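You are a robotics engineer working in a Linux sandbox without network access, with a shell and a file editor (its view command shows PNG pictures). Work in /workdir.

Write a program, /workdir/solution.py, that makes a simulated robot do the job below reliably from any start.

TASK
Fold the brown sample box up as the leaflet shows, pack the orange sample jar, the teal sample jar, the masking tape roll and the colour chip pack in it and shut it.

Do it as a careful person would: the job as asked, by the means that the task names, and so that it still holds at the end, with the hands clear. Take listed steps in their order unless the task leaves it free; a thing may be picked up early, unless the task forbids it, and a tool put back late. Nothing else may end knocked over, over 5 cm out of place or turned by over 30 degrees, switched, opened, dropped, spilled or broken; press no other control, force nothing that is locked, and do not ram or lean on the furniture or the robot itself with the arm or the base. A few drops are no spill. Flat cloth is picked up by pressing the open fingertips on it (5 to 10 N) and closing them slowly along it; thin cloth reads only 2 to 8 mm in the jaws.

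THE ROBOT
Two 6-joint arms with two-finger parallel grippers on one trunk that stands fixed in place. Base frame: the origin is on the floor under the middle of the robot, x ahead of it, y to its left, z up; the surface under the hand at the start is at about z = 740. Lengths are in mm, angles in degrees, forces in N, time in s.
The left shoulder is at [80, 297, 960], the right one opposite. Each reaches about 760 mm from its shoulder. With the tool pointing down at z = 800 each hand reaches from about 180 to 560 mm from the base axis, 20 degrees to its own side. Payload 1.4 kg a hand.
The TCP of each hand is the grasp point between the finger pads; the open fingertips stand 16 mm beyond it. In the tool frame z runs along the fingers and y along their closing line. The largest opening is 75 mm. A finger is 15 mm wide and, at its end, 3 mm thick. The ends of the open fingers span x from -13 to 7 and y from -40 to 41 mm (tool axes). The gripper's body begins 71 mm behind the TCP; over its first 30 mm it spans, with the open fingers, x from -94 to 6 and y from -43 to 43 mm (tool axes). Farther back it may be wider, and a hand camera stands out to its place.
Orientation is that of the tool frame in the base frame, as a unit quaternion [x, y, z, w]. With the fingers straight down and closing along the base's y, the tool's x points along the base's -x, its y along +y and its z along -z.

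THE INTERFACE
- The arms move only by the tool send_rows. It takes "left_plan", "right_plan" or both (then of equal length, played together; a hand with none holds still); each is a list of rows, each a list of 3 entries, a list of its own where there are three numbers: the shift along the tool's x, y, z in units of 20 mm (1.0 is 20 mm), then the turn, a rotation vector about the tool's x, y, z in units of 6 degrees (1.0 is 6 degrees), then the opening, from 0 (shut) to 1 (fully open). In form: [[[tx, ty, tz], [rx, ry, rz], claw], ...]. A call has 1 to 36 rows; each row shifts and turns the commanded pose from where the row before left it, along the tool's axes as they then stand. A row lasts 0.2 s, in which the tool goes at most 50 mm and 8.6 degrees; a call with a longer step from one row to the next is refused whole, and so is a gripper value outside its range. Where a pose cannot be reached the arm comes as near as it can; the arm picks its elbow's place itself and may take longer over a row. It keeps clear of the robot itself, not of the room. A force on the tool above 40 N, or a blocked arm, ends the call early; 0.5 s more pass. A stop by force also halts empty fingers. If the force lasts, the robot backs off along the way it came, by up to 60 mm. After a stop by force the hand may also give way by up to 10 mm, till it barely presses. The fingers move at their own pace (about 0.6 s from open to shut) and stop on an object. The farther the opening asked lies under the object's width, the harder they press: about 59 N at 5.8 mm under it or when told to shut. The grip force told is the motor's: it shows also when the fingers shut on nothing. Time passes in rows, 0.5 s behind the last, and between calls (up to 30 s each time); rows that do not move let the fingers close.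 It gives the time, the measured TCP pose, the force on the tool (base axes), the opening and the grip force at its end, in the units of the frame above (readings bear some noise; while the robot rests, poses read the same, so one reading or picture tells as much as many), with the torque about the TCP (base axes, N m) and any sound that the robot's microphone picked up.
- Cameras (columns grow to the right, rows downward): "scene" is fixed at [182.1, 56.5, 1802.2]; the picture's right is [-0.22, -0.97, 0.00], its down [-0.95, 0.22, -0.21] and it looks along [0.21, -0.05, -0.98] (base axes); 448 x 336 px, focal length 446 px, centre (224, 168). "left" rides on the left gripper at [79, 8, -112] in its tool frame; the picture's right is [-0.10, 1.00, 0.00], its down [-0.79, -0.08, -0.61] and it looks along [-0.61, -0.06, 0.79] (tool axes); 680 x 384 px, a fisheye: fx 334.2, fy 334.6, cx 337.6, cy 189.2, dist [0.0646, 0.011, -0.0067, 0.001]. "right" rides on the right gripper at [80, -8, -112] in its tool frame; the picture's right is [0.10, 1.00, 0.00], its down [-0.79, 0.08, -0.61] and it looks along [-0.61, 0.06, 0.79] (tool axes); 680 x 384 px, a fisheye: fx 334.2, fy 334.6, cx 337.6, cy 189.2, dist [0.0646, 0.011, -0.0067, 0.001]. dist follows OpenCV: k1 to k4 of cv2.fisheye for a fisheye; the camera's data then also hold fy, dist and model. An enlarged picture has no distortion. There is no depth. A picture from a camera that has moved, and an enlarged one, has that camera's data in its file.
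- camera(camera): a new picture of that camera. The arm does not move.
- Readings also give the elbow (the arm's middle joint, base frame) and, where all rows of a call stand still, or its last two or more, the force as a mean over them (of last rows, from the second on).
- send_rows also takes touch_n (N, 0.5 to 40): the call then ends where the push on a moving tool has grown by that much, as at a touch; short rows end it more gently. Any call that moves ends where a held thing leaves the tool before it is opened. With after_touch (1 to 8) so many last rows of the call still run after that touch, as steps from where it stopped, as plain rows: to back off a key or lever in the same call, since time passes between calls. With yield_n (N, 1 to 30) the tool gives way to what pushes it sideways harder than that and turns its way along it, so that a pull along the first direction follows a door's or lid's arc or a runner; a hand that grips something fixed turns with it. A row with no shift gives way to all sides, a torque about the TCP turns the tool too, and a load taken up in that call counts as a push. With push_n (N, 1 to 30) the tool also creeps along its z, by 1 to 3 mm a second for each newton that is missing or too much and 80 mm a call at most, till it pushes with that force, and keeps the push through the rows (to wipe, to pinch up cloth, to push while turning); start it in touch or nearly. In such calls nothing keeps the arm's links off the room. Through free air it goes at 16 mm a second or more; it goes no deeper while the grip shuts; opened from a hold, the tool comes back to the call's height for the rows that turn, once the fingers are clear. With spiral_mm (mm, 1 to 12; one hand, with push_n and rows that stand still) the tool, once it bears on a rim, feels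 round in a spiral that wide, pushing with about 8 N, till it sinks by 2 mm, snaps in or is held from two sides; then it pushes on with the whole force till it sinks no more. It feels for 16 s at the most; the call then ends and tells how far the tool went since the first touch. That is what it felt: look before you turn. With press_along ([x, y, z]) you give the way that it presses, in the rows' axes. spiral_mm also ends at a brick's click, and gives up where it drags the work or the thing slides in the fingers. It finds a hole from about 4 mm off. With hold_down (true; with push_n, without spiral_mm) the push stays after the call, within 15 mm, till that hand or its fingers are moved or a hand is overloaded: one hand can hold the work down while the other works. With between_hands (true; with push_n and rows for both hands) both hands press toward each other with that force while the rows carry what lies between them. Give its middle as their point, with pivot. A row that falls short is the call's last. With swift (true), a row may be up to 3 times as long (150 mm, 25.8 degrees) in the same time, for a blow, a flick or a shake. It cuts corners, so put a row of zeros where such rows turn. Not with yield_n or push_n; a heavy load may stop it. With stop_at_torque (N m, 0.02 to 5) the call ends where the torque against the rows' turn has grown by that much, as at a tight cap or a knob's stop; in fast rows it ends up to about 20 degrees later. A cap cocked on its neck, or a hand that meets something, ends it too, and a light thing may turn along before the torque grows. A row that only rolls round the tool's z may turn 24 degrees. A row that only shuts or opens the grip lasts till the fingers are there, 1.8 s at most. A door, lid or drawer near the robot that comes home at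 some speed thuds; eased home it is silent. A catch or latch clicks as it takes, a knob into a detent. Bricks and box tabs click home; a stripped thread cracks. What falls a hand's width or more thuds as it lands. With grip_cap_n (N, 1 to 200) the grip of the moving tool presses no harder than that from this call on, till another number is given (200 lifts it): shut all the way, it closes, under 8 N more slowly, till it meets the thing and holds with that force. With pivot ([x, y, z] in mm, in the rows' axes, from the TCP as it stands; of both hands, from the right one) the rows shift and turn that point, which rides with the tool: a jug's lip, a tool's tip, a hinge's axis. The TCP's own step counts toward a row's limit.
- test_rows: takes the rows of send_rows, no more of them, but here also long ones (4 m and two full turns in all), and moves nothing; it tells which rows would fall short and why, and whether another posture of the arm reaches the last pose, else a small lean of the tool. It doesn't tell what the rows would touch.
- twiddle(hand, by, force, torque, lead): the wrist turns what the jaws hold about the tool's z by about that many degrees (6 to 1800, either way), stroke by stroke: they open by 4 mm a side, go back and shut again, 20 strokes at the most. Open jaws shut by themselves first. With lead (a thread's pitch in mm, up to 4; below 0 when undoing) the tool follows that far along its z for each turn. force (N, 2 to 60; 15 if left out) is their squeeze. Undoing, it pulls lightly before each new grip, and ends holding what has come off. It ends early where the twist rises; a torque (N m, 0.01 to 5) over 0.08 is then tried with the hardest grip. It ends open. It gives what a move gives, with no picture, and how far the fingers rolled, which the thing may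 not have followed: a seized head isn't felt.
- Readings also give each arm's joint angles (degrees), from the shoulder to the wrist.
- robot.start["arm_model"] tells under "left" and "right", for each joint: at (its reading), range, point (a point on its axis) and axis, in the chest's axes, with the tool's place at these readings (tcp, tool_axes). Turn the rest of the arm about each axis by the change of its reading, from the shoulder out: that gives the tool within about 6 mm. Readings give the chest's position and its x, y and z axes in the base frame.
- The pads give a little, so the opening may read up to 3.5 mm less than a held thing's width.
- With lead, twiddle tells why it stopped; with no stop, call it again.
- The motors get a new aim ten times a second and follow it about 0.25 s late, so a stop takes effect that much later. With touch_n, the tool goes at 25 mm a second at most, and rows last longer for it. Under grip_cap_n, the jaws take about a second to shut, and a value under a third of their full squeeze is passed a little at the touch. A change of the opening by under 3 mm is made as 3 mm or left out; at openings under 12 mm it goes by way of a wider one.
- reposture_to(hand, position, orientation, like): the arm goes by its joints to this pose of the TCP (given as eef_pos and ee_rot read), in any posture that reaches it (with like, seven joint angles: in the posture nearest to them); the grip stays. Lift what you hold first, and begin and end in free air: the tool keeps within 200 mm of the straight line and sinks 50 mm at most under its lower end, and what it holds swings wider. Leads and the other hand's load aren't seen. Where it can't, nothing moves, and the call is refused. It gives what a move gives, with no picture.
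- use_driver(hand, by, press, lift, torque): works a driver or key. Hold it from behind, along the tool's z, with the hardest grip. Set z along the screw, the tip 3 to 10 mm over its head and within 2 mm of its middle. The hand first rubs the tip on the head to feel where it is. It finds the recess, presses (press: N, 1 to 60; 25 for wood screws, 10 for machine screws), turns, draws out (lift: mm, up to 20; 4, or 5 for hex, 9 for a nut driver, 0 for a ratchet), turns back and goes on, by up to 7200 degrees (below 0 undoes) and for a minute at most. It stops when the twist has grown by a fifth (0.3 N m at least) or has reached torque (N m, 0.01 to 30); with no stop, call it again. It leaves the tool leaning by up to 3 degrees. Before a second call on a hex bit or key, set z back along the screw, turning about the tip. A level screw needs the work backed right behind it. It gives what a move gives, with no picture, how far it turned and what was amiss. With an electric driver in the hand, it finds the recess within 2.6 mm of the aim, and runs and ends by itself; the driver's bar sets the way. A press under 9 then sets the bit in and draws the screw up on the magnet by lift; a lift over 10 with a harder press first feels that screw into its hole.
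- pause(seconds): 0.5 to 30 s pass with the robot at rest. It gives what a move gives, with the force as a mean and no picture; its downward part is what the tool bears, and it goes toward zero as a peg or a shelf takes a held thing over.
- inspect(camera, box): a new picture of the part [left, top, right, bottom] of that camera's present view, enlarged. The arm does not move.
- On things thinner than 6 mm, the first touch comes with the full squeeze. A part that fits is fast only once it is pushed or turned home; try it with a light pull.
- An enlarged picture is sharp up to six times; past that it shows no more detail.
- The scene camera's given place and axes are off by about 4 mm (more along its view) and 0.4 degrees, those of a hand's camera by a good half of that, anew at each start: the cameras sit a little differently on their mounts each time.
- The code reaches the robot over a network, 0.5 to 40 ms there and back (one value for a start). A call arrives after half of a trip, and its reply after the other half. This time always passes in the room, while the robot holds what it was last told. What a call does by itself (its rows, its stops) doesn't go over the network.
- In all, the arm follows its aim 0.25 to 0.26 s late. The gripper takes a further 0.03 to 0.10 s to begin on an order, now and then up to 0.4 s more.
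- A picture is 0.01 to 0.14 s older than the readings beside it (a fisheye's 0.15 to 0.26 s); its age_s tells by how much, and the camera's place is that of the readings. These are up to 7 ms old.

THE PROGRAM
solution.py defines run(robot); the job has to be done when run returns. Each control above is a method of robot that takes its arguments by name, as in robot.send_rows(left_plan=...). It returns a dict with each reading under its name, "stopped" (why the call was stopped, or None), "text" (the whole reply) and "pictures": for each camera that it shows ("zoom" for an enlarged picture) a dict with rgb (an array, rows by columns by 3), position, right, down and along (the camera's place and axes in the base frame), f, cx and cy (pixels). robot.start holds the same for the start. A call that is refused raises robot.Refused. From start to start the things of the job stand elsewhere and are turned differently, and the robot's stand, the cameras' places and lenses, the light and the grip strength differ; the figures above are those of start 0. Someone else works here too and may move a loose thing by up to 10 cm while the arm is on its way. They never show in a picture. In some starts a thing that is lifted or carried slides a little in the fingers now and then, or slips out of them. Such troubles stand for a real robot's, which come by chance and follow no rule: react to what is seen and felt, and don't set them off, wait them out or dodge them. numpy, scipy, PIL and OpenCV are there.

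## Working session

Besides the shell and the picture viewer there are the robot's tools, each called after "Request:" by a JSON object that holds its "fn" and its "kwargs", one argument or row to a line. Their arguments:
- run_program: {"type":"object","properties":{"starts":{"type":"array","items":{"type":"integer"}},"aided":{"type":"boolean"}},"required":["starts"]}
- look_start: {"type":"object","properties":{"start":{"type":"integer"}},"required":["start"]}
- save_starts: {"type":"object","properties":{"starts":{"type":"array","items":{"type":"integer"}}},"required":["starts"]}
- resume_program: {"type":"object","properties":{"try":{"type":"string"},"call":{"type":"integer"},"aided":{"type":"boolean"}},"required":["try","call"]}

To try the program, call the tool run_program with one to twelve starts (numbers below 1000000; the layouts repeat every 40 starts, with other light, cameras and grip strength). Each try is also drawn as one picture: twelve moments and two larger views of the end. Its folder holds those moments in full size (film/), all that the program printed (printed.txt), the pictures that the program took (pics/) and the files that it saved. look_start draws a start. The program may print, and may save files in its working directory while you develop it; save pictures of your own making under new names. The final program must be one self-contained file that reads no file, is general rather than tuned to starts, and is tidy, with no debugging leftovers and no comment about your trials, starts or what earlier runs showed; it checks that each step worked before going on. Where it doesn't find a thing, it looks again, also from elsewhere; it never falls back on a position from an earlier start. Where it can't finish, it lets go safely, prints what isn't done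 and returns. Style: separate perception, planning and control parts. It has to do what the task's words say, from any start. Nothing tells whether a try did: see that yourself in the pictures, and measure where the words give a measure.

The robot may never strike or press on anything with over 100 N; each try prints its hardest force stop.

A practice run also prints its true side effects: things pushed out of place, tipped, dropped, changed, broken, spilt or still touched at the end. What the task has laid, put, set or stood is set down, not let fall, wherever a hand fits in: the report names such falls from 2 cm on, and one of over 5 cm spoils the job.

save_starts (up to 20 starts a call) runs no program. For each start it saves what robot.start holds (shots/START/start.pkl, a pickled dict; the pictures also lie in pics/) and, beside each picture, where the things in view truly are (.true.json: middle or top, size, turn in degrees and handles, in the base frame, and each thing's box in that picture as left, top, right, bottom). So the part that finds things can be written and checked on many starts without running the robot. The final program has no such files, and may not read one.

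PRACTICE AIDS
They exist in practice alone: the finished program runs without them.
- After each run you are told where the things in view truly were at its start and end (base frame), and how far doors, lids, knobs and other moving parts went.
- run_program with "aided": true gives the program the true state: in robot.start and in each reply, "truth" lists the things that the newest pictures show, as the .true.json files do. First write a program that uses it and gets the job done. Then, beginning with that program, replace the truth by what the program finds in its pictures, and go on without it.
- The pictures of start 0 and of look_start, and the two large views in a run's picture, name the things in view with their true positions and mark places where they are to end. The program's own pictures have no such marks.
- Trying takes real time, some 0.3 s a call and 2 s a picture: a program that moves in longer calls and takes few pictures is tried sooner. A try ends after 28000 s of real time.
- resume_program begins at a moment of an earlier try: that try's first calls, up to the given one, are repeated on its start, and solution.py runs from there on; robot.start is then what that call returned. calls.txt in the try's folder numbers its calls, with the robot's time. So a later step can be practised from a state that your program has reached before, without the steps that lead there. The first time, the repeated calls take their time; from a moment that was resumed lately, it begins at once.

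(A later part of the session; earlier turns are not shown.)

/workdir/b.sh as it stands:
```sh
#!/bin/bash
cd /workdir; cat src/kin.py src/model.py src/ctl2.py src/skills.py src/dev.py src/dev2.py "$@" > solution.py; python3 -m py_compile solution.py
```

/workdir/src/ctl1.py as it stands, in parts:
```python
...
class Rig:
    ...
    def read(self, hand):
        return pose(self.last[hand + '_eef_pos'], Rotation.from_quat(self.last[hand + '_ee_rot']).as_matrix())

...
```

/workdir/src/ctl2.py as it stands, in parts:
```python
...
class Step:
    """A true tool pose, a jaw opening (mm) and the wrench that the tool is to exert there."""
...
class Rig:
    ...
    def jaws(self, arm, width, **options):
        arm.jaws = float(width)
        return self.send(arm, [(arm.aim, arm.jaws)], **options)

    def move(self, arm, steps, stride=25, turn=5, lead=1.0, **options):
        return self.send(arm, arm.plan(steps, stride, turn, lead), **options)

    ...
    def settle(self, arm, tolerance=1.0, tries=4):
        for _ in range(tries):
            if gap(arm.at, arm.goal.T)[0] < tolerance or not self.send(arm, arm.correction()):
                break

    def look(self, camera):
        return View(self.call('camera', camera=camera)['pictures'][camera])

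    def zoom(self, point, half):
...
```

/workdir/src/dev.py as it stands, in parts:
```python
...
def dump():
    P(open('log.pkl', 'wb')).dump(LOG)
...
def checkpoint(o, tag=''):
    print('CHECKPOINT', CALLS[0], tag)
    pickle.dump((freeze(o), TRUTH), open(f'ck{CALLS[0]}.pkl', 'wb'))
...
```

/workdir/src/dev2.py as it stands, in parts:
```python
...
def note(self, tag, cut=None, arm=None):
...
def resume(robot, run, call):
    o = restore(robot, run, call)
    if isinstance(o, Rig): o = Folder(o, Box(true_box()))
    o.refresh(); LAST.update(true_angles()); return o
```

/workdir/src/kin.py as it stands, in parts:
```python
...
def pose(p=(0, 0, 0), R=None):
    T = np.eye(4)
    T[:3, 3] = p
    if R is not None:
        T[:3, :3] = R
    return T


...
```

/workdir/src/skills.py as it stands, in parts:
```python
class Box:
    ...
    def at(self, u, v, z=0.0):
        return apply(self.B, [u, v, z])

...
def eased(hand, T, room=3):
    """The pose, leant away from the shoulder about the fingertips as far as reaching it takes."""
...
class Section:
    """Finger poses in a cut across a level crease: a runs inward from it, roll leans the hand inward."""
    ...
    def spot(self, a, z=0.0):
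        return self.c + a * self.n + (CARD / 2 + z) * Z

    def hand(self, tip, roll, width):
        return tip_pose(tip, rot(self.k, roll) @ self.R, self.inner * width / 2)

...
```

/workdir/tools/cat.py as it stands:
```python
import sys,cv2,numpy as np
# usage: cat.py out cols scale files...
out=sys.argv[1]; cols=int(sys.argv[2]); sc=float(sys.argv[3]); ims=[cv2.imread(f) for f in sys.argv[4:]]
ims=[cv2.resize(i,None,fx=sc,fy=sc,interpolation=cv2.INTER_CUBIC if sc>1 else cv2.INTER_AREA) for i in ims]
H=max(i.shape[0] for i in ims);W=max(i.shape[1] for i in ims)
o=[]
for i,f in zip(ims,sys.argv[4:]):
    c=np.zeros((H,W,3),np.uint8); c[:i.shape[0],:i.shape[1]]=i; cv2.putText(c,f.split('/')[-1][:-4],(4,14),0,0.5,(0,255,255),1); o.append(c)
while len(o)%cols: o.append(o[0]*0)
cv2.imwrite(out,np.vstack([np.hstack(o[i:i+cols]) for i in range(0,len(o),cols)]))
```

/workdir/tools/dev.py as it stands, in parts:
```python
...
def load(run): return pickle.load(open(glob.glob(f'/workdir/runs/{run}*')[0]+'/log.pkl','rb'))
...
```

```bash
cd /workdir && for f in exp/over.py exp/turn.py exp/front.py exp/e35.py exp/flatfit.py exp/e3.py tools/dev.py tools/clear.py; do echo "#### $f"; cat $f; done; tail -40 runs/047_start17/printed.txt | cut -c1-260
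```

```text
#### exp/over.py

def overfold(self, cut, angle, target=160, roll=30, press=24):
    rig, arm = self.rig, self.arm
    a = min(56, 70 - cut.edge(angle)[0])
    self.hover(cut.stand(a, 3, OPEN, cut.length + 5), OPEN)
    rig.move(arm, [cut.stand(a, 3, OPEN, 3)], stride=15)
    rig.settle(arm, 1.5)
    pin = cut.spot(a)
    rig.move(arm, [Step(cut.stand(a, 3, OPEN), None, -press * Z, pin)], lead=0)
    rig.move(arm, [Step(cut.stand(a, r, OPEN), None, -press * Z + 7 * r / roll * cut.n, pin, cut.k * 4 * r)
                   for r in np.linspace(3, roll, 4)[1:]], turn=4, lead=0.7)
    self.note('rolled', cut)
    radius = a * np.sin(np.radians(roll)) / np.sin(np.radians(135 - roll))
    def touch(angle):
        d = cut.on_panel(angle, radius, -CARD / 2) - pin
        return np.degrees(np.arctan2(d[2], -d @ cut.n)), np.linalg.norm(d)
    last = touch(135)[1] - 3
    widths = np.linspace(OPEN, last, int((OPEN - last) / 3.5) + 1)[1:]
    rig.move(arm, [Step(cut.stand(a, roll, w - 2), w, -press * Z + 9 * cut.n, pin, cut.k * 150) for w in widths])
    self.note('over', cut)
    for angle in np.linspace(135, target, 3)[1:]:
        r, w = touch(angle)
        rig.move(arm, [Step(cut.stand(a, r, w), w - 3, -(press + 4) * Z + 9 * cut.n, cut.spot(radius + 5), dwell=2)], turn=2)
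        self.note('over %.0f %.0f' % (r, w), cut)
    rig.call('pause', seconds=10)
    rig.move(arm, [Step(cut.stand(a, r, w), w, -press * Z, pin) for r, w in ((roll, 40), (roll, 50), (roll - 5, 62), (roll - 10, OPEN))]
             + [Step(cut.stand(a, 5, OPEN), OPEN, -10 * Z, pin), cut.stand(a, 3, OPEN, 5), cut.stand(a, 3, OPEN, 70)])
    self.note('free', cut)
#### exp/turn.py

def bend(self, name, target, depth=30, moment=450):
    rig, arm, box = self.rig, self.arm, self.box
    su = np.sign(PANELS[name][1][0]); start = box.angles[name]
    c, k = box.crease(name, 0)
    turned = lambda T, angle: about(c, k, angle - start) @ T
    T = max((self.grasp_pose(name, (su * (145 - depth), 0), camera) for camera in (1, -1)), key=lambda T: margin(arm.name, [T, turned(T, target)]))
    self.hover(T @ pose([0, 0, -45]), 36)
    rig.move(arm, [T]); rig.settle(arm); rig.jaws(arm, 0)
    rig.move(arm, [Step(turned(T, a), 0, -5 * Z, c, k * moment * min(1, (a - start) / 50)) for a in np.linspace(start, target, 8)[1:]])
    self.note('over')
    rig.call('pause', seconds=10)
    self.note('held')
    rest = rest_angle(target)
    rig.move(arm, [Step(turned(T, a), 0, -2 * Z, c) for a in np.linspace(target, rest, 6)[1:]])
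    rig.jaws(arm, 36)
    rig.move(arm, [eased(arm.name, turned(T, rest) @ pose([0, 0, -45]))])
    self.note('free')

def turn_ear(self, name, target=146, press=7, moment=90):
    rig, arm, box = self.rig, self.arm, self.box
    side = PANELS[name][0]
    su, sv = np.sign(np.mean(PANELS[name][3], 0))
    start, leaning = box.angles[name], min(box.angles[side], 87)
    carried = lambda T, angle, leaning=leaning: box.poses(**{name: angle, side: leaning})[name] @ inv(box.poses()[name]) @ T
    c, k = box.crease(name, 0)
    options = []
    for camera in (1, -1):
        T = self.grasp_pose(name, (su * 124, sv * 120), camera)
        if T[:3, 0] @ (T[:3, 3] - c) > 0:
            T = self.grasp_pose(name, (su * 124, sv * 130), camera)
        angles = np.linspace(start, target, 15)
        fine = np.cumprod([joints(arm.name, carried(T, a))[1] > 3 for a in angles])
        options.append((fine.sum(), angles[fine.sum() - 1], T))
    _, target, T = max(options, key=lambda option: option[0])
    self.hover(T @ pose([0, 0, -40]), 36)
    rig.move(arm, [T])
    rig.settle(arm)
    rig.jaws(arm, 0)
    middle = box.at(su * 85, sv * 30)
    rig.move(arm, [Step(carried(T, a), 0, -press * Z, middle, k * moment * (a > start)) for a in np.linspace(start, target, 18)], turn=8)
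    self.note('turned')
    rig.call('pause', seconds=10)
    rest = rest_angle(target)
    rig.move(arm, [Step(carried(T, a), 0, -press * Z * (a > rest + 5), middle) for a in np.linspace(target, rest, 6)[1:]], turn=8)
    rig.move(arm, [Step(carried(T, rest, 95), 0, -5 * Z, dwell=2)])
    rig.jaws(arm, 36)
    rig.move(arm, [eased(arm.name, carried(T, rest, 92) @ pose([0, 0, -45]))])
    self.note('free')
#### exp/front.py
def raise_front(self, cut):
    rig, arm = self.rig, self.rig.arms['left']
    def under(a, z, inward=0, up=0):
        tip = cut.spot(a, z)
        return Step(cut.outer(tip, -45, 45), 45, inward * cut.n + up * Z, tip)
    def arc(angle, force=4.5):
        t, radius = np.radians(angle), np.interp(angle, (5, 40), (96, 88))
        return under(-radius * np.cos(t), radius * np.sin(t), force * np.sin(t) + np.cos(t), force * np.cos(t))
    self.hover(under(-122, 40).T, 45, arm=arm)
    rig.move(arm, [under(-122, 3)])
    rig.settle(arm, 1.5)
    self.note('behind', cut, arm=arm)
    rig.move(arm, [under(-97, 3, 1)], stride=10)
    self.note('under', cut, arm=arm)
    for group in ((8, 16, 25), (35, 45, 55), (65, 75, 85, 95, 103)):
        rig.move(arm, [arc(a) for a in group], stride=12)
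        self.note('raised', cut, arm=arm)
    rig.call('pause', seconds=8)
    rig.move(arm, [arc(a, 0) for a in (85, 70, 55)] + [under(-95, 85), under(-115, 95)], stride=15)
    self.note('free', cut, arm=arm)

def push_over(self, cut):
    rig, arm = self.rig, self.rig.arms['left']
    def step(a, z, roll, width, inward=0, up=0):
        tip = cut.spot(a, z)
        return Step(cut.hand(tip, roll, width), width, inward * cut.n + up * Z, tip)
    rig.move(arm, [step(-85, 120, -45, 55), step(-75, 70, -45, 55)])
    rig.settle(arm, 1.5)
    self.note('behind', cut, arm=arm)
    for group in ([step(-45, 72, -45, 55, 1), step(-5, 80, -45, 55, 5)], [step(20, 79, -45, 55, 9, -4)], [step(36, 65, -32, 47, 7, -9)],
                  [step(37, 50, -15, 41, 4, -11)], [step(35, 38, -3, 38, 2, -11)], [step(32, 26, 0, 35, 0, -11)], [step(22, 17, 0, 25, 0, -9)],
                  [step(10, 14, 0, 12, 0, -6)]):
        rig.move(arm, group, stride=10, turn=4, grip_cap_n=200)
        self.note('roll', cut, arm=arm)
    rig.jaws(arm, 0)
    self.note('squeezed', cut, arm=arm)
    checkpoint(self)
    rig.jaws(arm, 25)
    self.note('opened', cut, arm=arm)

#### exp/e35.py
def seat_side(self, name):
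    rig, arm, box = self.rig, self.arm, self.box
    side = PANELS[name][0]
    su, sv = np.sign(np.mean(PANELS[name][3], 0))
    c, k = box.crease(name, 0)
    T = max((self.grasp_pose(name, (su * 124, sv * 128), camera) for camera in (1, -1)), key=lambda T: T[:3, 0] @ (c - T[:3, 3]) * -1 + 1000 * (joints('right', T)[1] > 5))
    self.hover(T @ pose([0, 0, -40]), 36)
    rig.move(arm, [T]); rig.settle(arm); rig.jaws(arm, 0)
    U = box.poses(**{side: 95})[name] @ inv(box.poses()[name]) @ T
    rig.move(arm, [Step(U, 0, -5 * Z, dwell=2)])
    self.note('tilted')
    rig.jaws(arm, 36)
    rig.move(arm, [eased(arm.name, U @ pose([0, 0, -45]))])
    self.note('free')

def run(robot):
    f = resume(robot,'044',423); box=f.box
    try:
        for n in ('far back ear','near front ear'): seat_side(f,n); f.refresh()
        f.pin(); f.refresh(); checkpoint(f)
        note=Folder.note; Folder.note=lambda s,t,*a,**k: note(s,t,*a,**k) if t in('free',) else None
        raise_front(f, Section(box,'front',53,0,-1,10)); f.refresh(); checkpoint(f)
        Folder.note=note
        push_over(f, Section(box,'front',53,0,-1,25)); checkpoint(f)
    except Failure as e: print(e)
    finally: dump()

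def push_over(self, cut):
    rig, arm = self.rig, self.rig.arms['left']
    def step(a, z, roll, width, inward=0, up=0):
        tip = cut.spot(a, z)
        return Step(cut.hand(tip, roll, width), width, inward * cut.n + up * Z, tip)
    rig.move(arm, [step(-85, 120, -45, 40), step(-70, 55, -45, 40)])
    rig.settle(arm, 1.5)
    for group in ([step(-43, 55, -45, 40, 1), step(-8, 64, -45, 40, 4), step(4, 68, -45, 40, 9, -5)], [step(14, 64, -36, 34, 9, -12)],
                  [step(19, 56, -20, 27, 5, -18)], [step(24, 48, -8, 27, 2, -17)], [step(26, 40, -3, 27, 2, -15)], [step(25, 30, 0, 27, 0, -12)], [step(18, 22, 0, 20, 0, -8)],
                  [step(10, 20, 0, 12, 0, -6)]):
        rig.move(arm, group, stride=8, turn=4, grip_cap_n=200)
        self.note('roll', cut, arm=arm)
    checkpoint(self)
    rig.jaws(arm, 0)
    self.note('squeezed', cut, arm=arm)
    rig.jaws(arm, 25)
    self.note('opened', cut, arm=arm)
#### exp/flatfit.py

half=[(86.2,198.2),(89.3,141),(93.3,141),(95.2,143.6),(133.4,143.6),(143.3,123.5),(143.3,84),(145,84),(145,-84),(143.3,-84),(143.3,-123.5),(133.4,-143.6),(95.2,-143.6),(88,-146.7),(96.7,-148.3),(105.8,-154.5),(114.8,-164.3),(124,-179.7),(132.2,-197),(132.2,-279.3),(88,-296.3),(88,-303.5),(82.5,-303.5),(70.8,-348.2)]
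o=np.array(mirrored(half))
pts=[];nrm=[]
for a,b in zip(o,np.roll(o,-1,0)):
    L=np.linalg.norm(b-a)
    if L<12: continue
    n=int(L/5);t=(b-a)/L
    for s in (np.arange(n)+.5)/n: pts.append(a+(b-a)*s);nrm.append([-t[1],t[0]])
pts=np.c_[np.array(pts),np.full(len(pts),1.5)];nrm=np.c_[np.array(nrm),np.zeros(len(pts))]
def cardness(rgb):
    l=np.log(cv2.GaussianBlur(rgb.astype('f'),(0,0),0.6)+4)
    a=l[...,0]-l[...,1];b=l[...,1]-l[...,2]
    m=(a>0.12)&(a<0.4)&(b>0.15)&(b<0.45)&(l[...,0]>4.5)
    a0,b0=np.median(a[m]),np.median(b[m])
    return np.exp(-((a-a0)**2+(b-b0)**2)/(2*0.12**2)), l.mean(-1)
def fit(view,B):
    c,lum=cardness(view.rgb);H,W=c.shape
    P=apply(B,pts);N=nrm@B[:3,:3].T
    low=pts.copy();low[:,2]=-1.5;low=apply(B,low)
    facing=((view.T[:3,3]-P)*N).sum(1)>0
    P[facing]=low[facing]
    cb=cv2.GaussianBlur(c,(0,0),3)
    px=view.project(P);n=view.project(P+N)-px;n/=np.linalg.norm(n,axis=1,keepdims=True)
    def S(im,p): return ndimage.map_coordinates(im,[p[...,1],p[...,0]],order=1,cval=np.nan)
    best=(-1,)
    for rx in np.arange(-7,7.1,1):
      for ry in np.arange(-7,7.1,1):
        for rz in (-4,-2,0,2,4):
          T=view.T@pose(R=Rotation.from_rotvec(np.radians([rx,ry,rz])).as_matrix());p=view.project(P,T)
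          s=np.nansum(S(cb,p-5*n)-S(cb,p+5*n))
          if s>best[0]:best=(s,T)
    T=best[1]
    for rad in (14,10,6,4,3):
        px=view.project(P,T);t=view.project(P+np.cross(Z,N),T)-px;t/=np.linalg.norm(t,axis=1,keepdims=True);n2=np.c_[-t[:,1],t[:,0]];n=n2*np.sign((n2*n).sum(1))[:,None]
        s=np.arange(-rad-3,rad+3.1,0.5);q=px[:,None]+s[None,:,None]*n[:,None]
        pr=S(c,q);g=pr[:,:-4]-pr[:,4:];g=np.nan_to_num(g);k=g.argmax(1)
        ok=(g.max(1)>0.35)&(k>0)&(k<g.shape[1]-1);k=np.clip(k,1,g.shape[1]-2);i=np.arange(len(k))
        off=s[k+2]+0.5*0.5*(g[i,k-1]-g[i,k+1])/np.minimum(g[i,k-1]-2*g[i,k]+g[i,k+1],-1e-6)
        tgt=px+off[:,None]*n
        ok&=np.nan_to_num(S(lum,tgt+3*n))>4.2
        def res(x): return ((view.project(P[ok],T@pose(x[:3],Rotation.from_rotvec(x[3:]/300).as_matrix()))-tgt[ok])*n[ok]).sum(1)
        r=least_squares(res,np.zeros(6),loss='cauchy',f_scale=max(0.4,rad/6));x=r.x
        T=T@pose(x[:3],Rotation.from_rotvec(x[3:]/300).as_matrix())
    cov=np.linalg.inv(r.jac.T@r.jac+1e-6*np.eye(6))*0.25
    return T,ok.sum(),np.median(abs(r.fun)),np.sqrt(np.diag(cov)).max()
#### exp/e3.py

def run(robot):
    g = Rig(robot)
    g.scene = View(robot.start['pictures']['scene'])
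    b=g.truth['brown sample box']; B=box_pose(*b['centre'][:2],b['yaw']-180)
    for h in ('right','left'):
        M=inv(g.read(h))@View(robot.start['pictures'][h]).T
        data=[]
        if h=='right': poses=[pose(apply(B,[u,v,z]),rot(Z,a)@DOWN) for u,v,z,a in ((-20,0,150,0),(0,30,110,50),(-20,-60,120,-40),(0,-20,100,90))]
        else: poses=[pose(apply(B,[u,v,z]),rot(Z,-50)@rot(Y,-t)@rot(Z,a)@DOWN) for u,v,z,a,t in ((-20,100,150,0,5),(0,60,130,50,20),(-20,70,120,-40,15),(0,60,110,90,25))]
        for T in poses:
            g.go(h,[T,T,T]); g.show('cal',h); g.settle(h); g.show('  settled',h); v=g.look(h); Tc,n,e,sd=fit(v,B); print(n,e,sd)
            data.append((joints(h,v.T@inv(M))[0],Tc,sd))
        def res(p):
            o=[]
            for q,Tc,sd in data:
                T=chain(h,q+p[:6])@M@nudge(p[6:]);k=np.array([0,0,280.])
                o+=[(apply(T,k)-apply(Tc,k))/1,np.degrees(rotvec(T[:3,:3].T@Tc[:3,:3]))/(0.2+0.2*sd)]
            return np.r_[np.concatenate(o),p[:6]/2,p[6:9]/1.5,p[9:]/0.25]
        r=least_squares(res,np.zeros(12)); print(h,'offset',np.round(r.x,2).tolist(),r.fun.std())
        g.offset[h]=r.x[:6]; g.goal[h]=g.at(h)
        if h=='right':
            g.go(h,[tip_pose(apply(B,[0,-40,20]),DOWN)],claw=0); g.settle(h)
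            for z in (10,5,0,-5,-10,-15,-20,-30):
                g.go(h,[tip_pose(apply(B,[0,-40,z+1.5]),DOWN)]*3); g.show('z%d'%z,h)
            g.zoom(apply(B,[0,-40,20])); g.angles()
            for d in (5,10,15,20,30):
                g.go(h,[tip_pose(apply(B,[0,-40-d,-20]),DOWN)]*3); g.show('v%d'%d,h)
            g.zoom(apply(B,[0,-40,20])); g.angles()
            g.go(h,[tip_pose(apply(B,[0,-70,30]),DOWN),pose([300,-330,900],DOWN)],claw=0)
            g.go(h,[g.goal[h]],claw=1)
            g.look('scene'); b=g.truth['brown sample box']; B=box_pose(*b['centre'][:2],b['yaw']-180)
    g.go('left',[pose([300,200,900],DOWN)])
    g.dump()
#### tools/dev.py
import pickle,sys,glob
exec(open('/workdir/src/kin.py').read()); exec(open('/workdir/src/model.py').read())
np.set_printoptions(precision=2,suppress=True,linewidth=200)
from scipy.optimize import least_squares
from scipy import ndimage
def load(run): return pickle.load(open(glob.glob(f'/workdir/runs/{run}*')[0]+'/log.pkl','rb'))
def tcp(st,h): return pose(st[h+'_eef_pos'],Rotation.from_quat(st[h+'_ee_rot']).as_matrix())
def trueB(r):
    b=[t for t in r['truth'] if t['name']=='brown sample box'][0]
    return box_pose(b['centre'][0],b['centre'][1],b['yaw']-180)
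def draw(view,B,angles,T=None,im=None,col=(0,255,0)):
    im=view.rgb[:,:,::-1].copy() if im is None else im
    for n,P in panel_poses(B,angles).items():
        o=np.array(PANELS[n][3]);o=np.c_[o,np.full(len(o),1.5)]
        pts=np.concatenate([np.linspace(a,b,8) for a,b in zip(o,np.roll(o,-1,0))])
        px=view.project(apply(P,pts),T)
        cv2.polylines(im,[np.clip(px*16,-1e6,1e6).astype(np.int32)],True,col,1,cv2.LINE_AA,4)
    return im
def grid(ims,cols,out='/workdir/tmp/a.png',sc=1):
    ims=[cv2.resize(i,None,fx=sc,fy=sc,interpolation=cv2.INTER_AREA if sc<1 else cv2.INTER_CUBIC) for i in ims]
    H=max(i.shape[0] for i in ims);W=max(i.shape[1] for i in ims)
    o=[cv2.copyMakeBorder(i,0,H-i.shape[0],0,W-i.shape[1],0) for i in ims]
    while len(o)%cols:o.append(o[0]*0)
    cv2.imwrite(out,np.vstack([np.hstack(o[i:i+cols]) for i in range(0,len(o),cols)]))
#### tools/clear.py
exec(open('/workdir/tools/dev.py').read()); exec(open('/workdir/src/ctl2.py').read()); exec(open('/workdir/src/skills.py').read())
np.set_printoptions(precision=1,suppress=True,linewidth=200)
def cloud(w, hull=False):
    parts={}
    S=np.arange(0,81,2.)
    xm=np.interp(S,[0,70],[-6,-98]) if hull else np.interp(S,[0,20,40,54,64,70],[-6,-23,-40,-58,-78,-98])
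    for sg,n in ((1,'f+'),(-1,'f-')):
        p=[]
        for s,x0 in zip(S,xm):
            t=min(3+0.3*s,24)
            for x in np.linspace(x0,7,int((7-x0)/3)+2):
                for y in np.linspace(0,t,int(t/3)+2): p.append((x,sg*(w/2+y),16-s))
        parts[n]=np.array(p)
    g=lambda *r: np.stack(np.meshgrid(*[np.linspace(a,b,int(abs(b-a)/4)+2) for a,b in r]),-1).reshape(-1,3)
    parts['body']=np.r_[g((-96,6),(-43,43),(-66,-88)),g((-73,-15),(-29,29),(-88,-200))]
    parts['cam']=np.r_[g((72,100),(-20,20),(-107,-138)),g((-15,72),(-8,8),(-120,-128))]
    return parts
_c={}
def pdist(P,outline,pts):
    q=apply(inv(P),pts); o=np.array(outline,float); a,b=o,np.roll(o,-1,0); d=b-a
    t=np.clip(((q[:,None,:2]-a)*d).sum(-1)/(d*d).sum(-1),0,1); e=np.linalg.norm(q[:,None,:2]-a-t[...,None]*d,axis=-1).min(1)
    r=q[:,None,:2]-a; cr=d[:,0]*r[...,1]-d[:,1]*r[...,0]; inside=(cr>=0).all(1)|(cr<=0).all(1)
    h=np.abs(q[:,2])-1.5
    return np.where(inside,h,np.hypot(e,np.maximum(h,0)))
def clear(box,T,w,skip=(),hull=False,lim=8,**ang):
    key=(round(w),hull)
    if key not in _c: _c[key]=cloud(w,hull)
    out={}
    for n,P in box.poses(**ang).items():
        if n in skip: continue
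        for pn,p in _c[key].items():
            d=pdist(P,PANELS[n][3],apply(T,p)).min()
            if d<lim: out[n+'/'+pn]=round(float(d),1)
    return out
def mk(x=360,y=-170,th=0,**a):
    b=Box(box_pose(x,y,th)); b.angles.update({'near':82,'far':82,**{n:80 for n in PANELS if 'ear' in n and n!='near'and 'wing' not in n},**a}); return b
436 tilted off [-10.8  -1.    1.5] rot [-0.5  1.8 -0.1] w 2.3 g 56 F [ 5. -0.  7.] {'far': 92.0} [379.0, -173.0, 741.0] -5.0  
439 free off [ 1.4 -1.9  0.7] rot [-0.6 -0.9 -0.2] w 36.1 g 0 F [-0. -1. -1.] {'far': 89.6} [379.0, -173.0, 742.0] -5.0  
455 tilted off [-2.5 -0.9  1.8] rot [-1.1 -1.1  0.6] w 1.9 g 57 F [-6. -3.  7.] {'near': 91.9, 'front': 1.0} [379.0, -175.0, 743.0] -5.0 1 
458 free off [ 0.1  3.8 -3.5] rot [-0.1 -1.3  0.3] w 36.1 g 0 F [-0.  1. -2.] {'near': 89.2} [379.0, -175.0, 742.0] -5.0  
471 pinned off [-4.8 -4.4 -3. ] rot [-1.7  0.3  0.1] w 0.0 g 43 F [ 0.  1. 22.] {} [379.0, -175.0, 741.0] -5.0  
CHECKPOINT 472 
491 free a -85.2 z 123.2 roll -44.7 w 44.8 g 0 F [ 5. -3. -1.] {'near': 85.6, 'near front ear': 84.5, 'front': 48.5, 'top': 1.4, 'inner': 21.0, 'far': 88.5, 'far front ear': 89.3} [378.0, -175.0, 741.0] -5.0  
CHECKPOINT 492 
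498 roll a 14.9 z 70.3 roll -47.6 w 39.9 g 0 F [-0.  7.  4.] {'near front ear': 90.4, 'front': 90.5, 'top': 8.6, 'inner': 30.5, 'far front ear': 90.1} [378.0, -175.0, 741.0] -5.0  
500 roll a 24.1 z 60.3 roll -38.4 w 33.8 g 1 F [-2.  7.  8.] {'near front ear': 93.2, 'top': 35.7, 'inner': 39.9, 'far front ear': 94.9} [378.0, -175.0, 741.0] -5.0  
502 roll a 27.3 z 26.8 roll -21.4 w 27.4 g 2 F [0. 0. 7.] {'near': 90.2, 'near front ear': 91.0, 'front': 89.6, 'top': 97.5, 'inner': 48.8, 'far': 90.2, 'far front ear': 90.8} [378.0, -175.0, 741.0] -5.0  
504 roll a 26.0 z 4.8 roll -8.5 w 27.4 g 2 F [-2.  1.  4.] {'near front ear': 89.6, 'inner': 62.2, 'far front ear': 89.6} [378.0, -175.0, 741.0] -5.0  
506 roll a 28.3 z 0.5 roll -3.5 w 27.4 g 2 F [-2.  3.  4.] {} [378.0, -175.0, 741.0] -5.0  
508 roll a 26.9 z -1.1 roll -0.7 w 27.7 g 4 F [-4.  3.  5.] {} [378.0, -175.0, 741.0] -5.0  
   !! 509 stopped in row 2 (left hand): the held thing left the tool; the commanded pose is now the measured one
511 roll a 16.3 z -2.8 roll 0.3 w 20.1 g 0 F [ 1. -5.  8.] {'top': 71.7, 'inner': 101.6} [378.0, -175.0, 741.0] -5.0  
513 roll a 13.2 z -1.4 roll -0.2 w 13.3 g 10 F [ 1. -5.  4.] {'front': 90.2, 'top': 69.1, 'inner': 106.0} [379.0, -175.0, 741.0] -6.0  
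CHECKPOINT 513 
515 squeezed a 9.6 z -1.3 roll 0.0 w 8.7 g 30 F [ 0. -3.  2.] {'inner': 111.0} [380.0, -176.0, 742.0] -7.0  
517 opened a 15.6 z -1.3 roll 0.5 w 24.7 g 0 F [ 1. -4.  3.] {'top': 69.8, 'inner': 105.7} [380.0, -176.0, 741.0] -7.0  
CHECKPOINT 517 
```

View /workdir/start0/pics/000_scene.png

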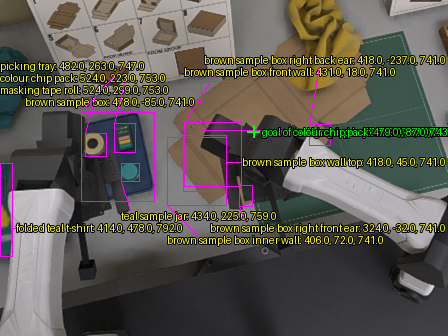

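```bash
cd /workdir && cat > tmp/q.py <<'E'
exec(open('/workdir/tools/dev.py').read())
L=load('047')
print(len(L), L[-1].keys())
for r in L:
    if r['n']>=501 and r['control']=='send_rows':
        print(r['n'], r['stopped'], [l for l in r['text'].split('\n') if not l.startswith(('left_','right_','chest'))])
for t in L[-1]['truth']: print(t)
E
python3 tmp/q.py; ls runs/047_start17 runs/047_start17/film; cat runs/047_start17/calls.txt | tail -5 | cut -c1-200
```

```text
94 dict_keys(['stopped', 'text', '2.13 times; it has an f, cx and cy of its own', 'truth', 'pictures', 'n', 'control', 'arms'])
501 None ['t: 858.1', "left joints allow a turn about the tool's z of: [170.0, -60.0]"]
503 None ['t: 859.5', "left joints allow a turn about the tool's z of: [170.0, -60.0]"]
505 None ['t: 860.5', "left joints allow a turn about the tool's z of: [170.0, -60.0]"]
507 None ['t: 861.4', "left joints allow a turn about the tool's z of: [170.0, -60.0]"]
509 stopped in row 2 (left hand): the held thing left the tool; the commanded pose is now the measured one ['t: 862.8', "left joints allow a turn about the tool's z of: [170.0, -60.0]", 'stopped in row 2 (left hand): the held thing left the tool; the commanded pose is now the measured one']
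510 None ['t: 863.5', "left joints allow a turn about the tool's z of: [170.0, -60.0]"]
512 None ['t: 864.8', "left joints allow a turn about the tool's z of: [170.0, -60.0]"]
514 None ['t: 866.2', "left joints allow a turn about the tool's z of: [170.0, -60.0]"]
516 None ['t: 867.2', "left joints allow a turn about the tool's z of: [170.0, -60.0]"]
{'name': 'brown sample box', 'centre': [380.0, -176.0, 741.0], 'size': [183.0, 173.0, 3.0], 'yaw': 173.0, 'tilt': 0, 'foot_top_z': [740.0, 743.0]}
{'name': 'orange sample jar', 'centre': [305.0, 228.0, 759.0], 'size': [39.0, 39.0, 30.0], 'yaw': -87.0, 'tilt': 0, 'foot_top_z': [744.0, 774.0]}
{'name': 'brown sample box inside', 'top': [380.0, -178.0, 743.0], 'size': [156.0, 136.0], 'yaw': 173.0}
{'name': 'teal sample jar', 'centre': [309.0, 152.0, 759.0], 'size': [39.0, 39.0, 30.0], 'yaw': -87.0, 'tilt': 0, 'foot_top_z': [744.0, 774.0]}
{'name': 'masking tape roll', 'centre': [395.0, 231.0, 753.0], 'size': [53.0, 53.0, 19.0], 'yaw': -177.0, 'tilt': 0, 'foot_top_z': [744.0, 763.0]}
{'name': 'colour chip pack', 'centre': [399.0, 155.0, 753.0], 'size': [36.0, 64.0, 18.0], 'yaw': -87.0, 'tilt': 0, 'foot_top_z': [744.0, 762.0]}
{'name': 'brown sample box front wall', 'centre': [390.0, -90.0, 768.0], 'moves': 'turns', 'axis': [0.99, -0.12, 0.0], 'pivot': [390.0, -90.0, 741.0], 'now': 89.6, 'shut_open': [90.0, 0.0]}
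{'name': 'brown sample box inner wall', 'centre': [389.0, -99.0, 771.0], 'handles': [[389.0, -100.0, 753.0]], 'moves': 'turns', 'axis': [0.99, -0.12, 0.0], 'pivot': [389.0, -96.0, 797.0], 'now': 105.7, 'shut_open': [90.0, 0.0]}
{'name': 'brown sample box right front ear', 'centre': [327.0, -86.0, 768.0], 'handles': [[350.0, -89.0, 764.0]], 'moves': 'turns', 'axis': [0.0, 0.0, -1.0], 'pivot': [298.0, -83.0, 769.0], 'now': 89.6, 'shut_open': [90.0, 0.0]}
{'name': 'brown sample box wall top', 'centre': [389.0, -93.0, 796.0], 'moves': 'turns', 'axis': [0.99, -0.12, 0.0], 'pivot': [390.0, -90.0, 794.0], 'now': 69.8, 'shut_open': [90.0, 0.0]}
{'name': 'brown sample box right back ear', 'centre': [308.0, -253.0, 768.0], 'handles': [[330.0, -257.0, 764.0]], 'moves': 'turns', 'axis': [0.0, 0.0, 1.0], 'pivot': [279.0, -249.0, 769.0], 'now': 87.0, 'shut_open': [90.0, 0.0]}
{'name': 'brown sample box back wall', 'centre': [367.0, -289.0, 741.0], 'moves': 'turns', 'axis': [-0.99, 0.12, 0.0], 'pivot': [370.0, -263.0, 741.0], 'now': 0.0, 'shut_open': [90.0, 0.0]}
{'name': 'brown sample box left back ear', 'centre': [432.0, -268.0, 768.0], 'handles': [[409.0, -267.0, 758.0]], 'moves': 'turns', 'axis': [0.0, 0.0, -1.0], 'pivot': [461.0, -270.0, 769.0], 'now': 86.4, 'shut_open': [90.0, 0.0]}
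{'name': 'brown sample box left front ear', 'centre': [451.0, -101.0, 768.0], 'handles': [[429.0, -98.0, 758.0]], 'moves': 'turns', 'axis': [0.0, 0.0, 1.0], 'pivot': [480.0, -104.0, 769.0], 'now': 89.6, 'shut_open': [90.0, 0.0]}
{'name': 'brown sample box right side', 'centre': [289.0, -166.0, 768.0], 'moves': 'turns', 'axis': [0.12, 0.99, 0.0], 'pivot': [289.0, -166.0, 741.0], 'now': 89.7, 'shut_open': [90.0, 0.0]}
{'name': 'brown sample box left side', 'centre': [471.0, -187.0, 768.0], 'moves': 'turns', 'axis': [-0.12, -0.99, 0.0], 'pivot': [471.0, -187.0, 741.0], 'now': 89.9, 'shut_open': [90.0, 0.0]}
runs/047_start17:
calls.txt
ck472.pkl
ck492.pkl
ck513.pkl
ck517.pkl
film
film.png
log.pkl
pics
printed.txt
solution.py

runs/047_start17/film:
00_514s.png
01_545s.png
02_574s.png
03_606s.png
04_639s.png
05_674s.png
06_674s.png
07_710s.png
08_748s.png
09_789s.png
10_831s.png
11_867s.png
513 864.8 s inspect
514 866.2 s send_rows
515 866.3 s inspect
516 867.2 s send_rows
517 867.2 s inspect
```

```bash
cd /workdir && cat > exp/e36.py <<'E'
def run(robot):
    f = resume(robot,'047',517); box=f.box; rig=f.rig; arm=rig.arms['left']
    try:
        cut=Section(box,'front',53,0,-1,25)
        def step(a, z, roll, width, inward=0, up=0):
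            tip = cut.spot(a, z)
            return Step(cut.hand(tip, roll, max(width,9)), width, inward * cut.n + up * Z, tip)
        rig.move(arm,[step(17,26,0,26)]); rig.settle(arm); f.note('up',cut,arm)
        rig.zoom(box.at(0,70,10),70)
        rig.jaws(arm,0,grip_cap_n=16); f.note('sq',cut,arm)
        for F in (10,20,30):
            rig.move(arm,[step(8.5,22,0,0,0,-F)],lead=0); f.note('down',cut,arm)
        rig.jaws(arm,26); f.note('open',cut,arm)
        rig.move(arm,[step(17,30,0,26),step(17,90,0,26)]); f.note('out',cut,arm)
        rig.move(arm,[eased('left',pose([330,120,900],arm.goal.T[:3,:3]))])
        rig.zoom(box.at(0,70,10),70); rig.look('right')
        checkpoint(f)
    except Failure as e: print(e)
    finally: dump()
E
./b.sh exp/e36.py
```

```text
(no output)
```

Request:
{"fn": "resume_program", "kwargs": {
  "try": "047_start17",
  "call": 517,
  "aided": true
}}

```text
start 17: the program ran to its end; ended at 882 s after 23 calls; force stops 1, the hardest at 108 N; side effects: sample box is still touched; picture: runs/048_start17/film.png
truly, at the start (base frame, mm): brown sample box middle [404.0, -114.0, 741.0], turned -171.0 degrees; orange sample jar middle [305.0, 228.0, 759.0], turned -87.0 degrees; brown sample box inside top [404.0, -115.0, 743.0], turned -171.0 degrees; teal sample jar middle [309.0, 152.0, 759.0], turned -87.0 degrees; masking tape roll middle [395.0, 231.0, 753.0], turned -177.0 degrees; colour chip pack middle [399.0, 155.0, 753.0], turned -87.0 degrees; brown sample box right front ear middle [270.0, -21.0, 741.0], turned to -0.0 degrees (shut 90.0, open 0.0); picking tray middle [355.0, 193.0, 747.0], turned -87.0 degrees; brown sample box right side middle [287.0, -132.0, 741.0], turned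 to -0.0 degrees (shut 90.0, open 0.0); brown sample box front wall middle [386.0, -2.0, 741.0], turned to -0.0 degrees (shut 90.0, open 0.0); brown sample box wall top middle [382.0, 28.0, 741.0], turned to 0.0 degrees (shut 90.0, open 0.0); brown sample box inner wall middle [377.0, 57.0, 741.0], turned to 0.0 degrees (shut 90.0, open 0.0); folded teal t-shirt middle [364.0, 478.0, 792.0], turned -90.0 degrees; brown sample box right back ear middle [305.0, -243.0, 741.0], turned to 0.0 degrees (shut 90.0, open 0.0); folded teal t-shirt middle [377.0, 477.0, 771.0], turned -89.0 degrees; folded teal t-shirt middle [368.0, 480.0, 750.0], turned -91.0 degrees
truly, at the end (base frame, mm): brown sample box middle [380.0, -176.0, 742.0], turned 173.0 degrees; orange sample jar middle [305.0, 228.0, 759.0], turned -87.0 degrees; brown sample box inside top [380.0, -177.0, 743.0], turned 173.0 degrees; teal sample jar middle [309.0, 152.0, 759.0], turned -87.0 degrees; masking tape roll middle [395.0, 231.0, 753.0], turned -177.0 degrees; colour chip pack middle [399.0, 155.0, 753.0], turned -87.0 degrees; brown sample box right back ear middle [308.0, -252.0, 768.0], turned to 87.0 degrees (shut 90.0, open 0.0); brown sample box back wall middle [366.0, -288.0, 741.0], turned to -0.0 degrees (shut 90.0, open 0.0); brown sample box left back ear middle [431.0, -268.0, 768.0], turned to 86.3 degrees (shut 90.0, open 0.0); brown sample box right side middle [289.0, -164.0, 768.0], turned to 89.7 degrees (shut 90.0, open 0.0); brown sample box left side middle [471.0, -187.0, 768.0], turned to 89.8 degrees (shut 90.0, open 0.0); brown sample box inner wall middle [390.0, -97.0, 770.0], turned to 98.6 degrees (shut 90.0, open 0.0); brown sample box front wall middle [391.0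, -90.0, 768.0], turned to 89.5 degrees (shut 90.0, open 0.0); brown sample box right front ear middle [329.0, -85.0, 768.0], turned to 89.6 degrees (shut 90.0, open 0.0); brown sample box wall top middle [391.0, -93.0, 795.0], turned to 80.5 degrees (shut 90.0, open 0.0); brown sample box lid middle [352.0, -395.0, 741.0], turned to 0.0 degrees (shut 90.0, open 0.0)
truly, parts that move: brown sample box right front ear turns from 90 (shut) to 0 (open) degrees: -0 at the start, -0 to 93.2 on the way, 89.6 at the end; brown sample box right side turns from 90 (shut) to 0 (open) degrees: -0 at the start, -0 to 91.9 on the way, 89.7 at the end; brown sample box front wall turns from 90 (shut) to 0 (open) degrees: -0 at the start, -0 to 90.7 on the way, 89.5 at the end; brown sample box wall top turns from 90 (shut) to 0 (open) degrees: 0 at the start, -0.2 to 97.6 on the way, 80.5 at the end; brown sample box inner wall turns from 90 (shut) to 0 (open) degrees: 0 at the start, 0 to 111 on the way, 98.6 at the end; brown sample box right back ear turns from 90 (shut) to 0 (open) degrees: 0 at the start, 0 to 87.4 on the way, 87 at the end; brown sample box left back ear turns from 90 (shut) to 0 (open) degrees: 87.1 at the start, 86.3 to 87.1 on the way, 86.3 at the end; brown sample box back wall turns from 90 (shut) to 0 (open) degrees: 0 at the start, 0 to 0 on the way, -0 at the end
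524 up a 15.8 z 25.0 roll 0.2 w 24.7 g 0 F [ 2. -5. -1.] {} [380.0, -176.0, 741.0] -7.0  
527 sq a 9.4 z 25.4 roll -0.2 w 8.7 g 18 F [ 1. -1.  0.] {'inner': 110.3} [380.0, -176.0, 742.0] -7.0  
529 down a 10.8 z 21.8 roll -0.3 w 8.7 g 19 F [ 0. -2. 11.] {} [380.0, -176.0, 741.0] -7.0  
531 down a 11.1 z 17.6 roll -0.6 w 9.1 g 20 F [-0.  0. 21.] {'top': 79.4, 'inner': 100.9} [380.0, -176.0, 741.0] -7.0  
   !! 532 heard: click, click
533 down a 8.8 z 9.0 roll -0.1 w 9.1 g 20 F [-0. -0. 27.] {'top': 80.2, 'inner': 100.2} [380.0, -176.0, 742.0] -7.0  
   !! 534 stopped in row 1 (left hand): the force on the tool passed its limit at 108 N (the readings are from after the stop); the commanded pose is now the measured one
535 open a 11.8 z -1.7 roll 0.8 w 25.8 g 0 F [ 1. -0.  4.] {'inner': 99.6} [380.0, -176.0, 741.0] -7.0  
537 out a 17.0 z 74.9 roll 0.2 w 26.2 g 0 F [ 0. -0. -1.] {'inner': 98.6} [380.0, -176.0, 742.0] -7.0  
CHECKPOINT 540
```

```bash
cd /workdir; ls runs/048*/pics | tail -8; python3 tools/cat.py tmp/a.png 2 1 $(ls runs/048*/pics/*.png | tail -2) runs/048*/film/11*
```

```text
595_zoom.json
595_zoom.png
597_zoom.json
597_zoom.png
599_zoom.json
599_zoom.png
600_right.json
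600_right.png
```

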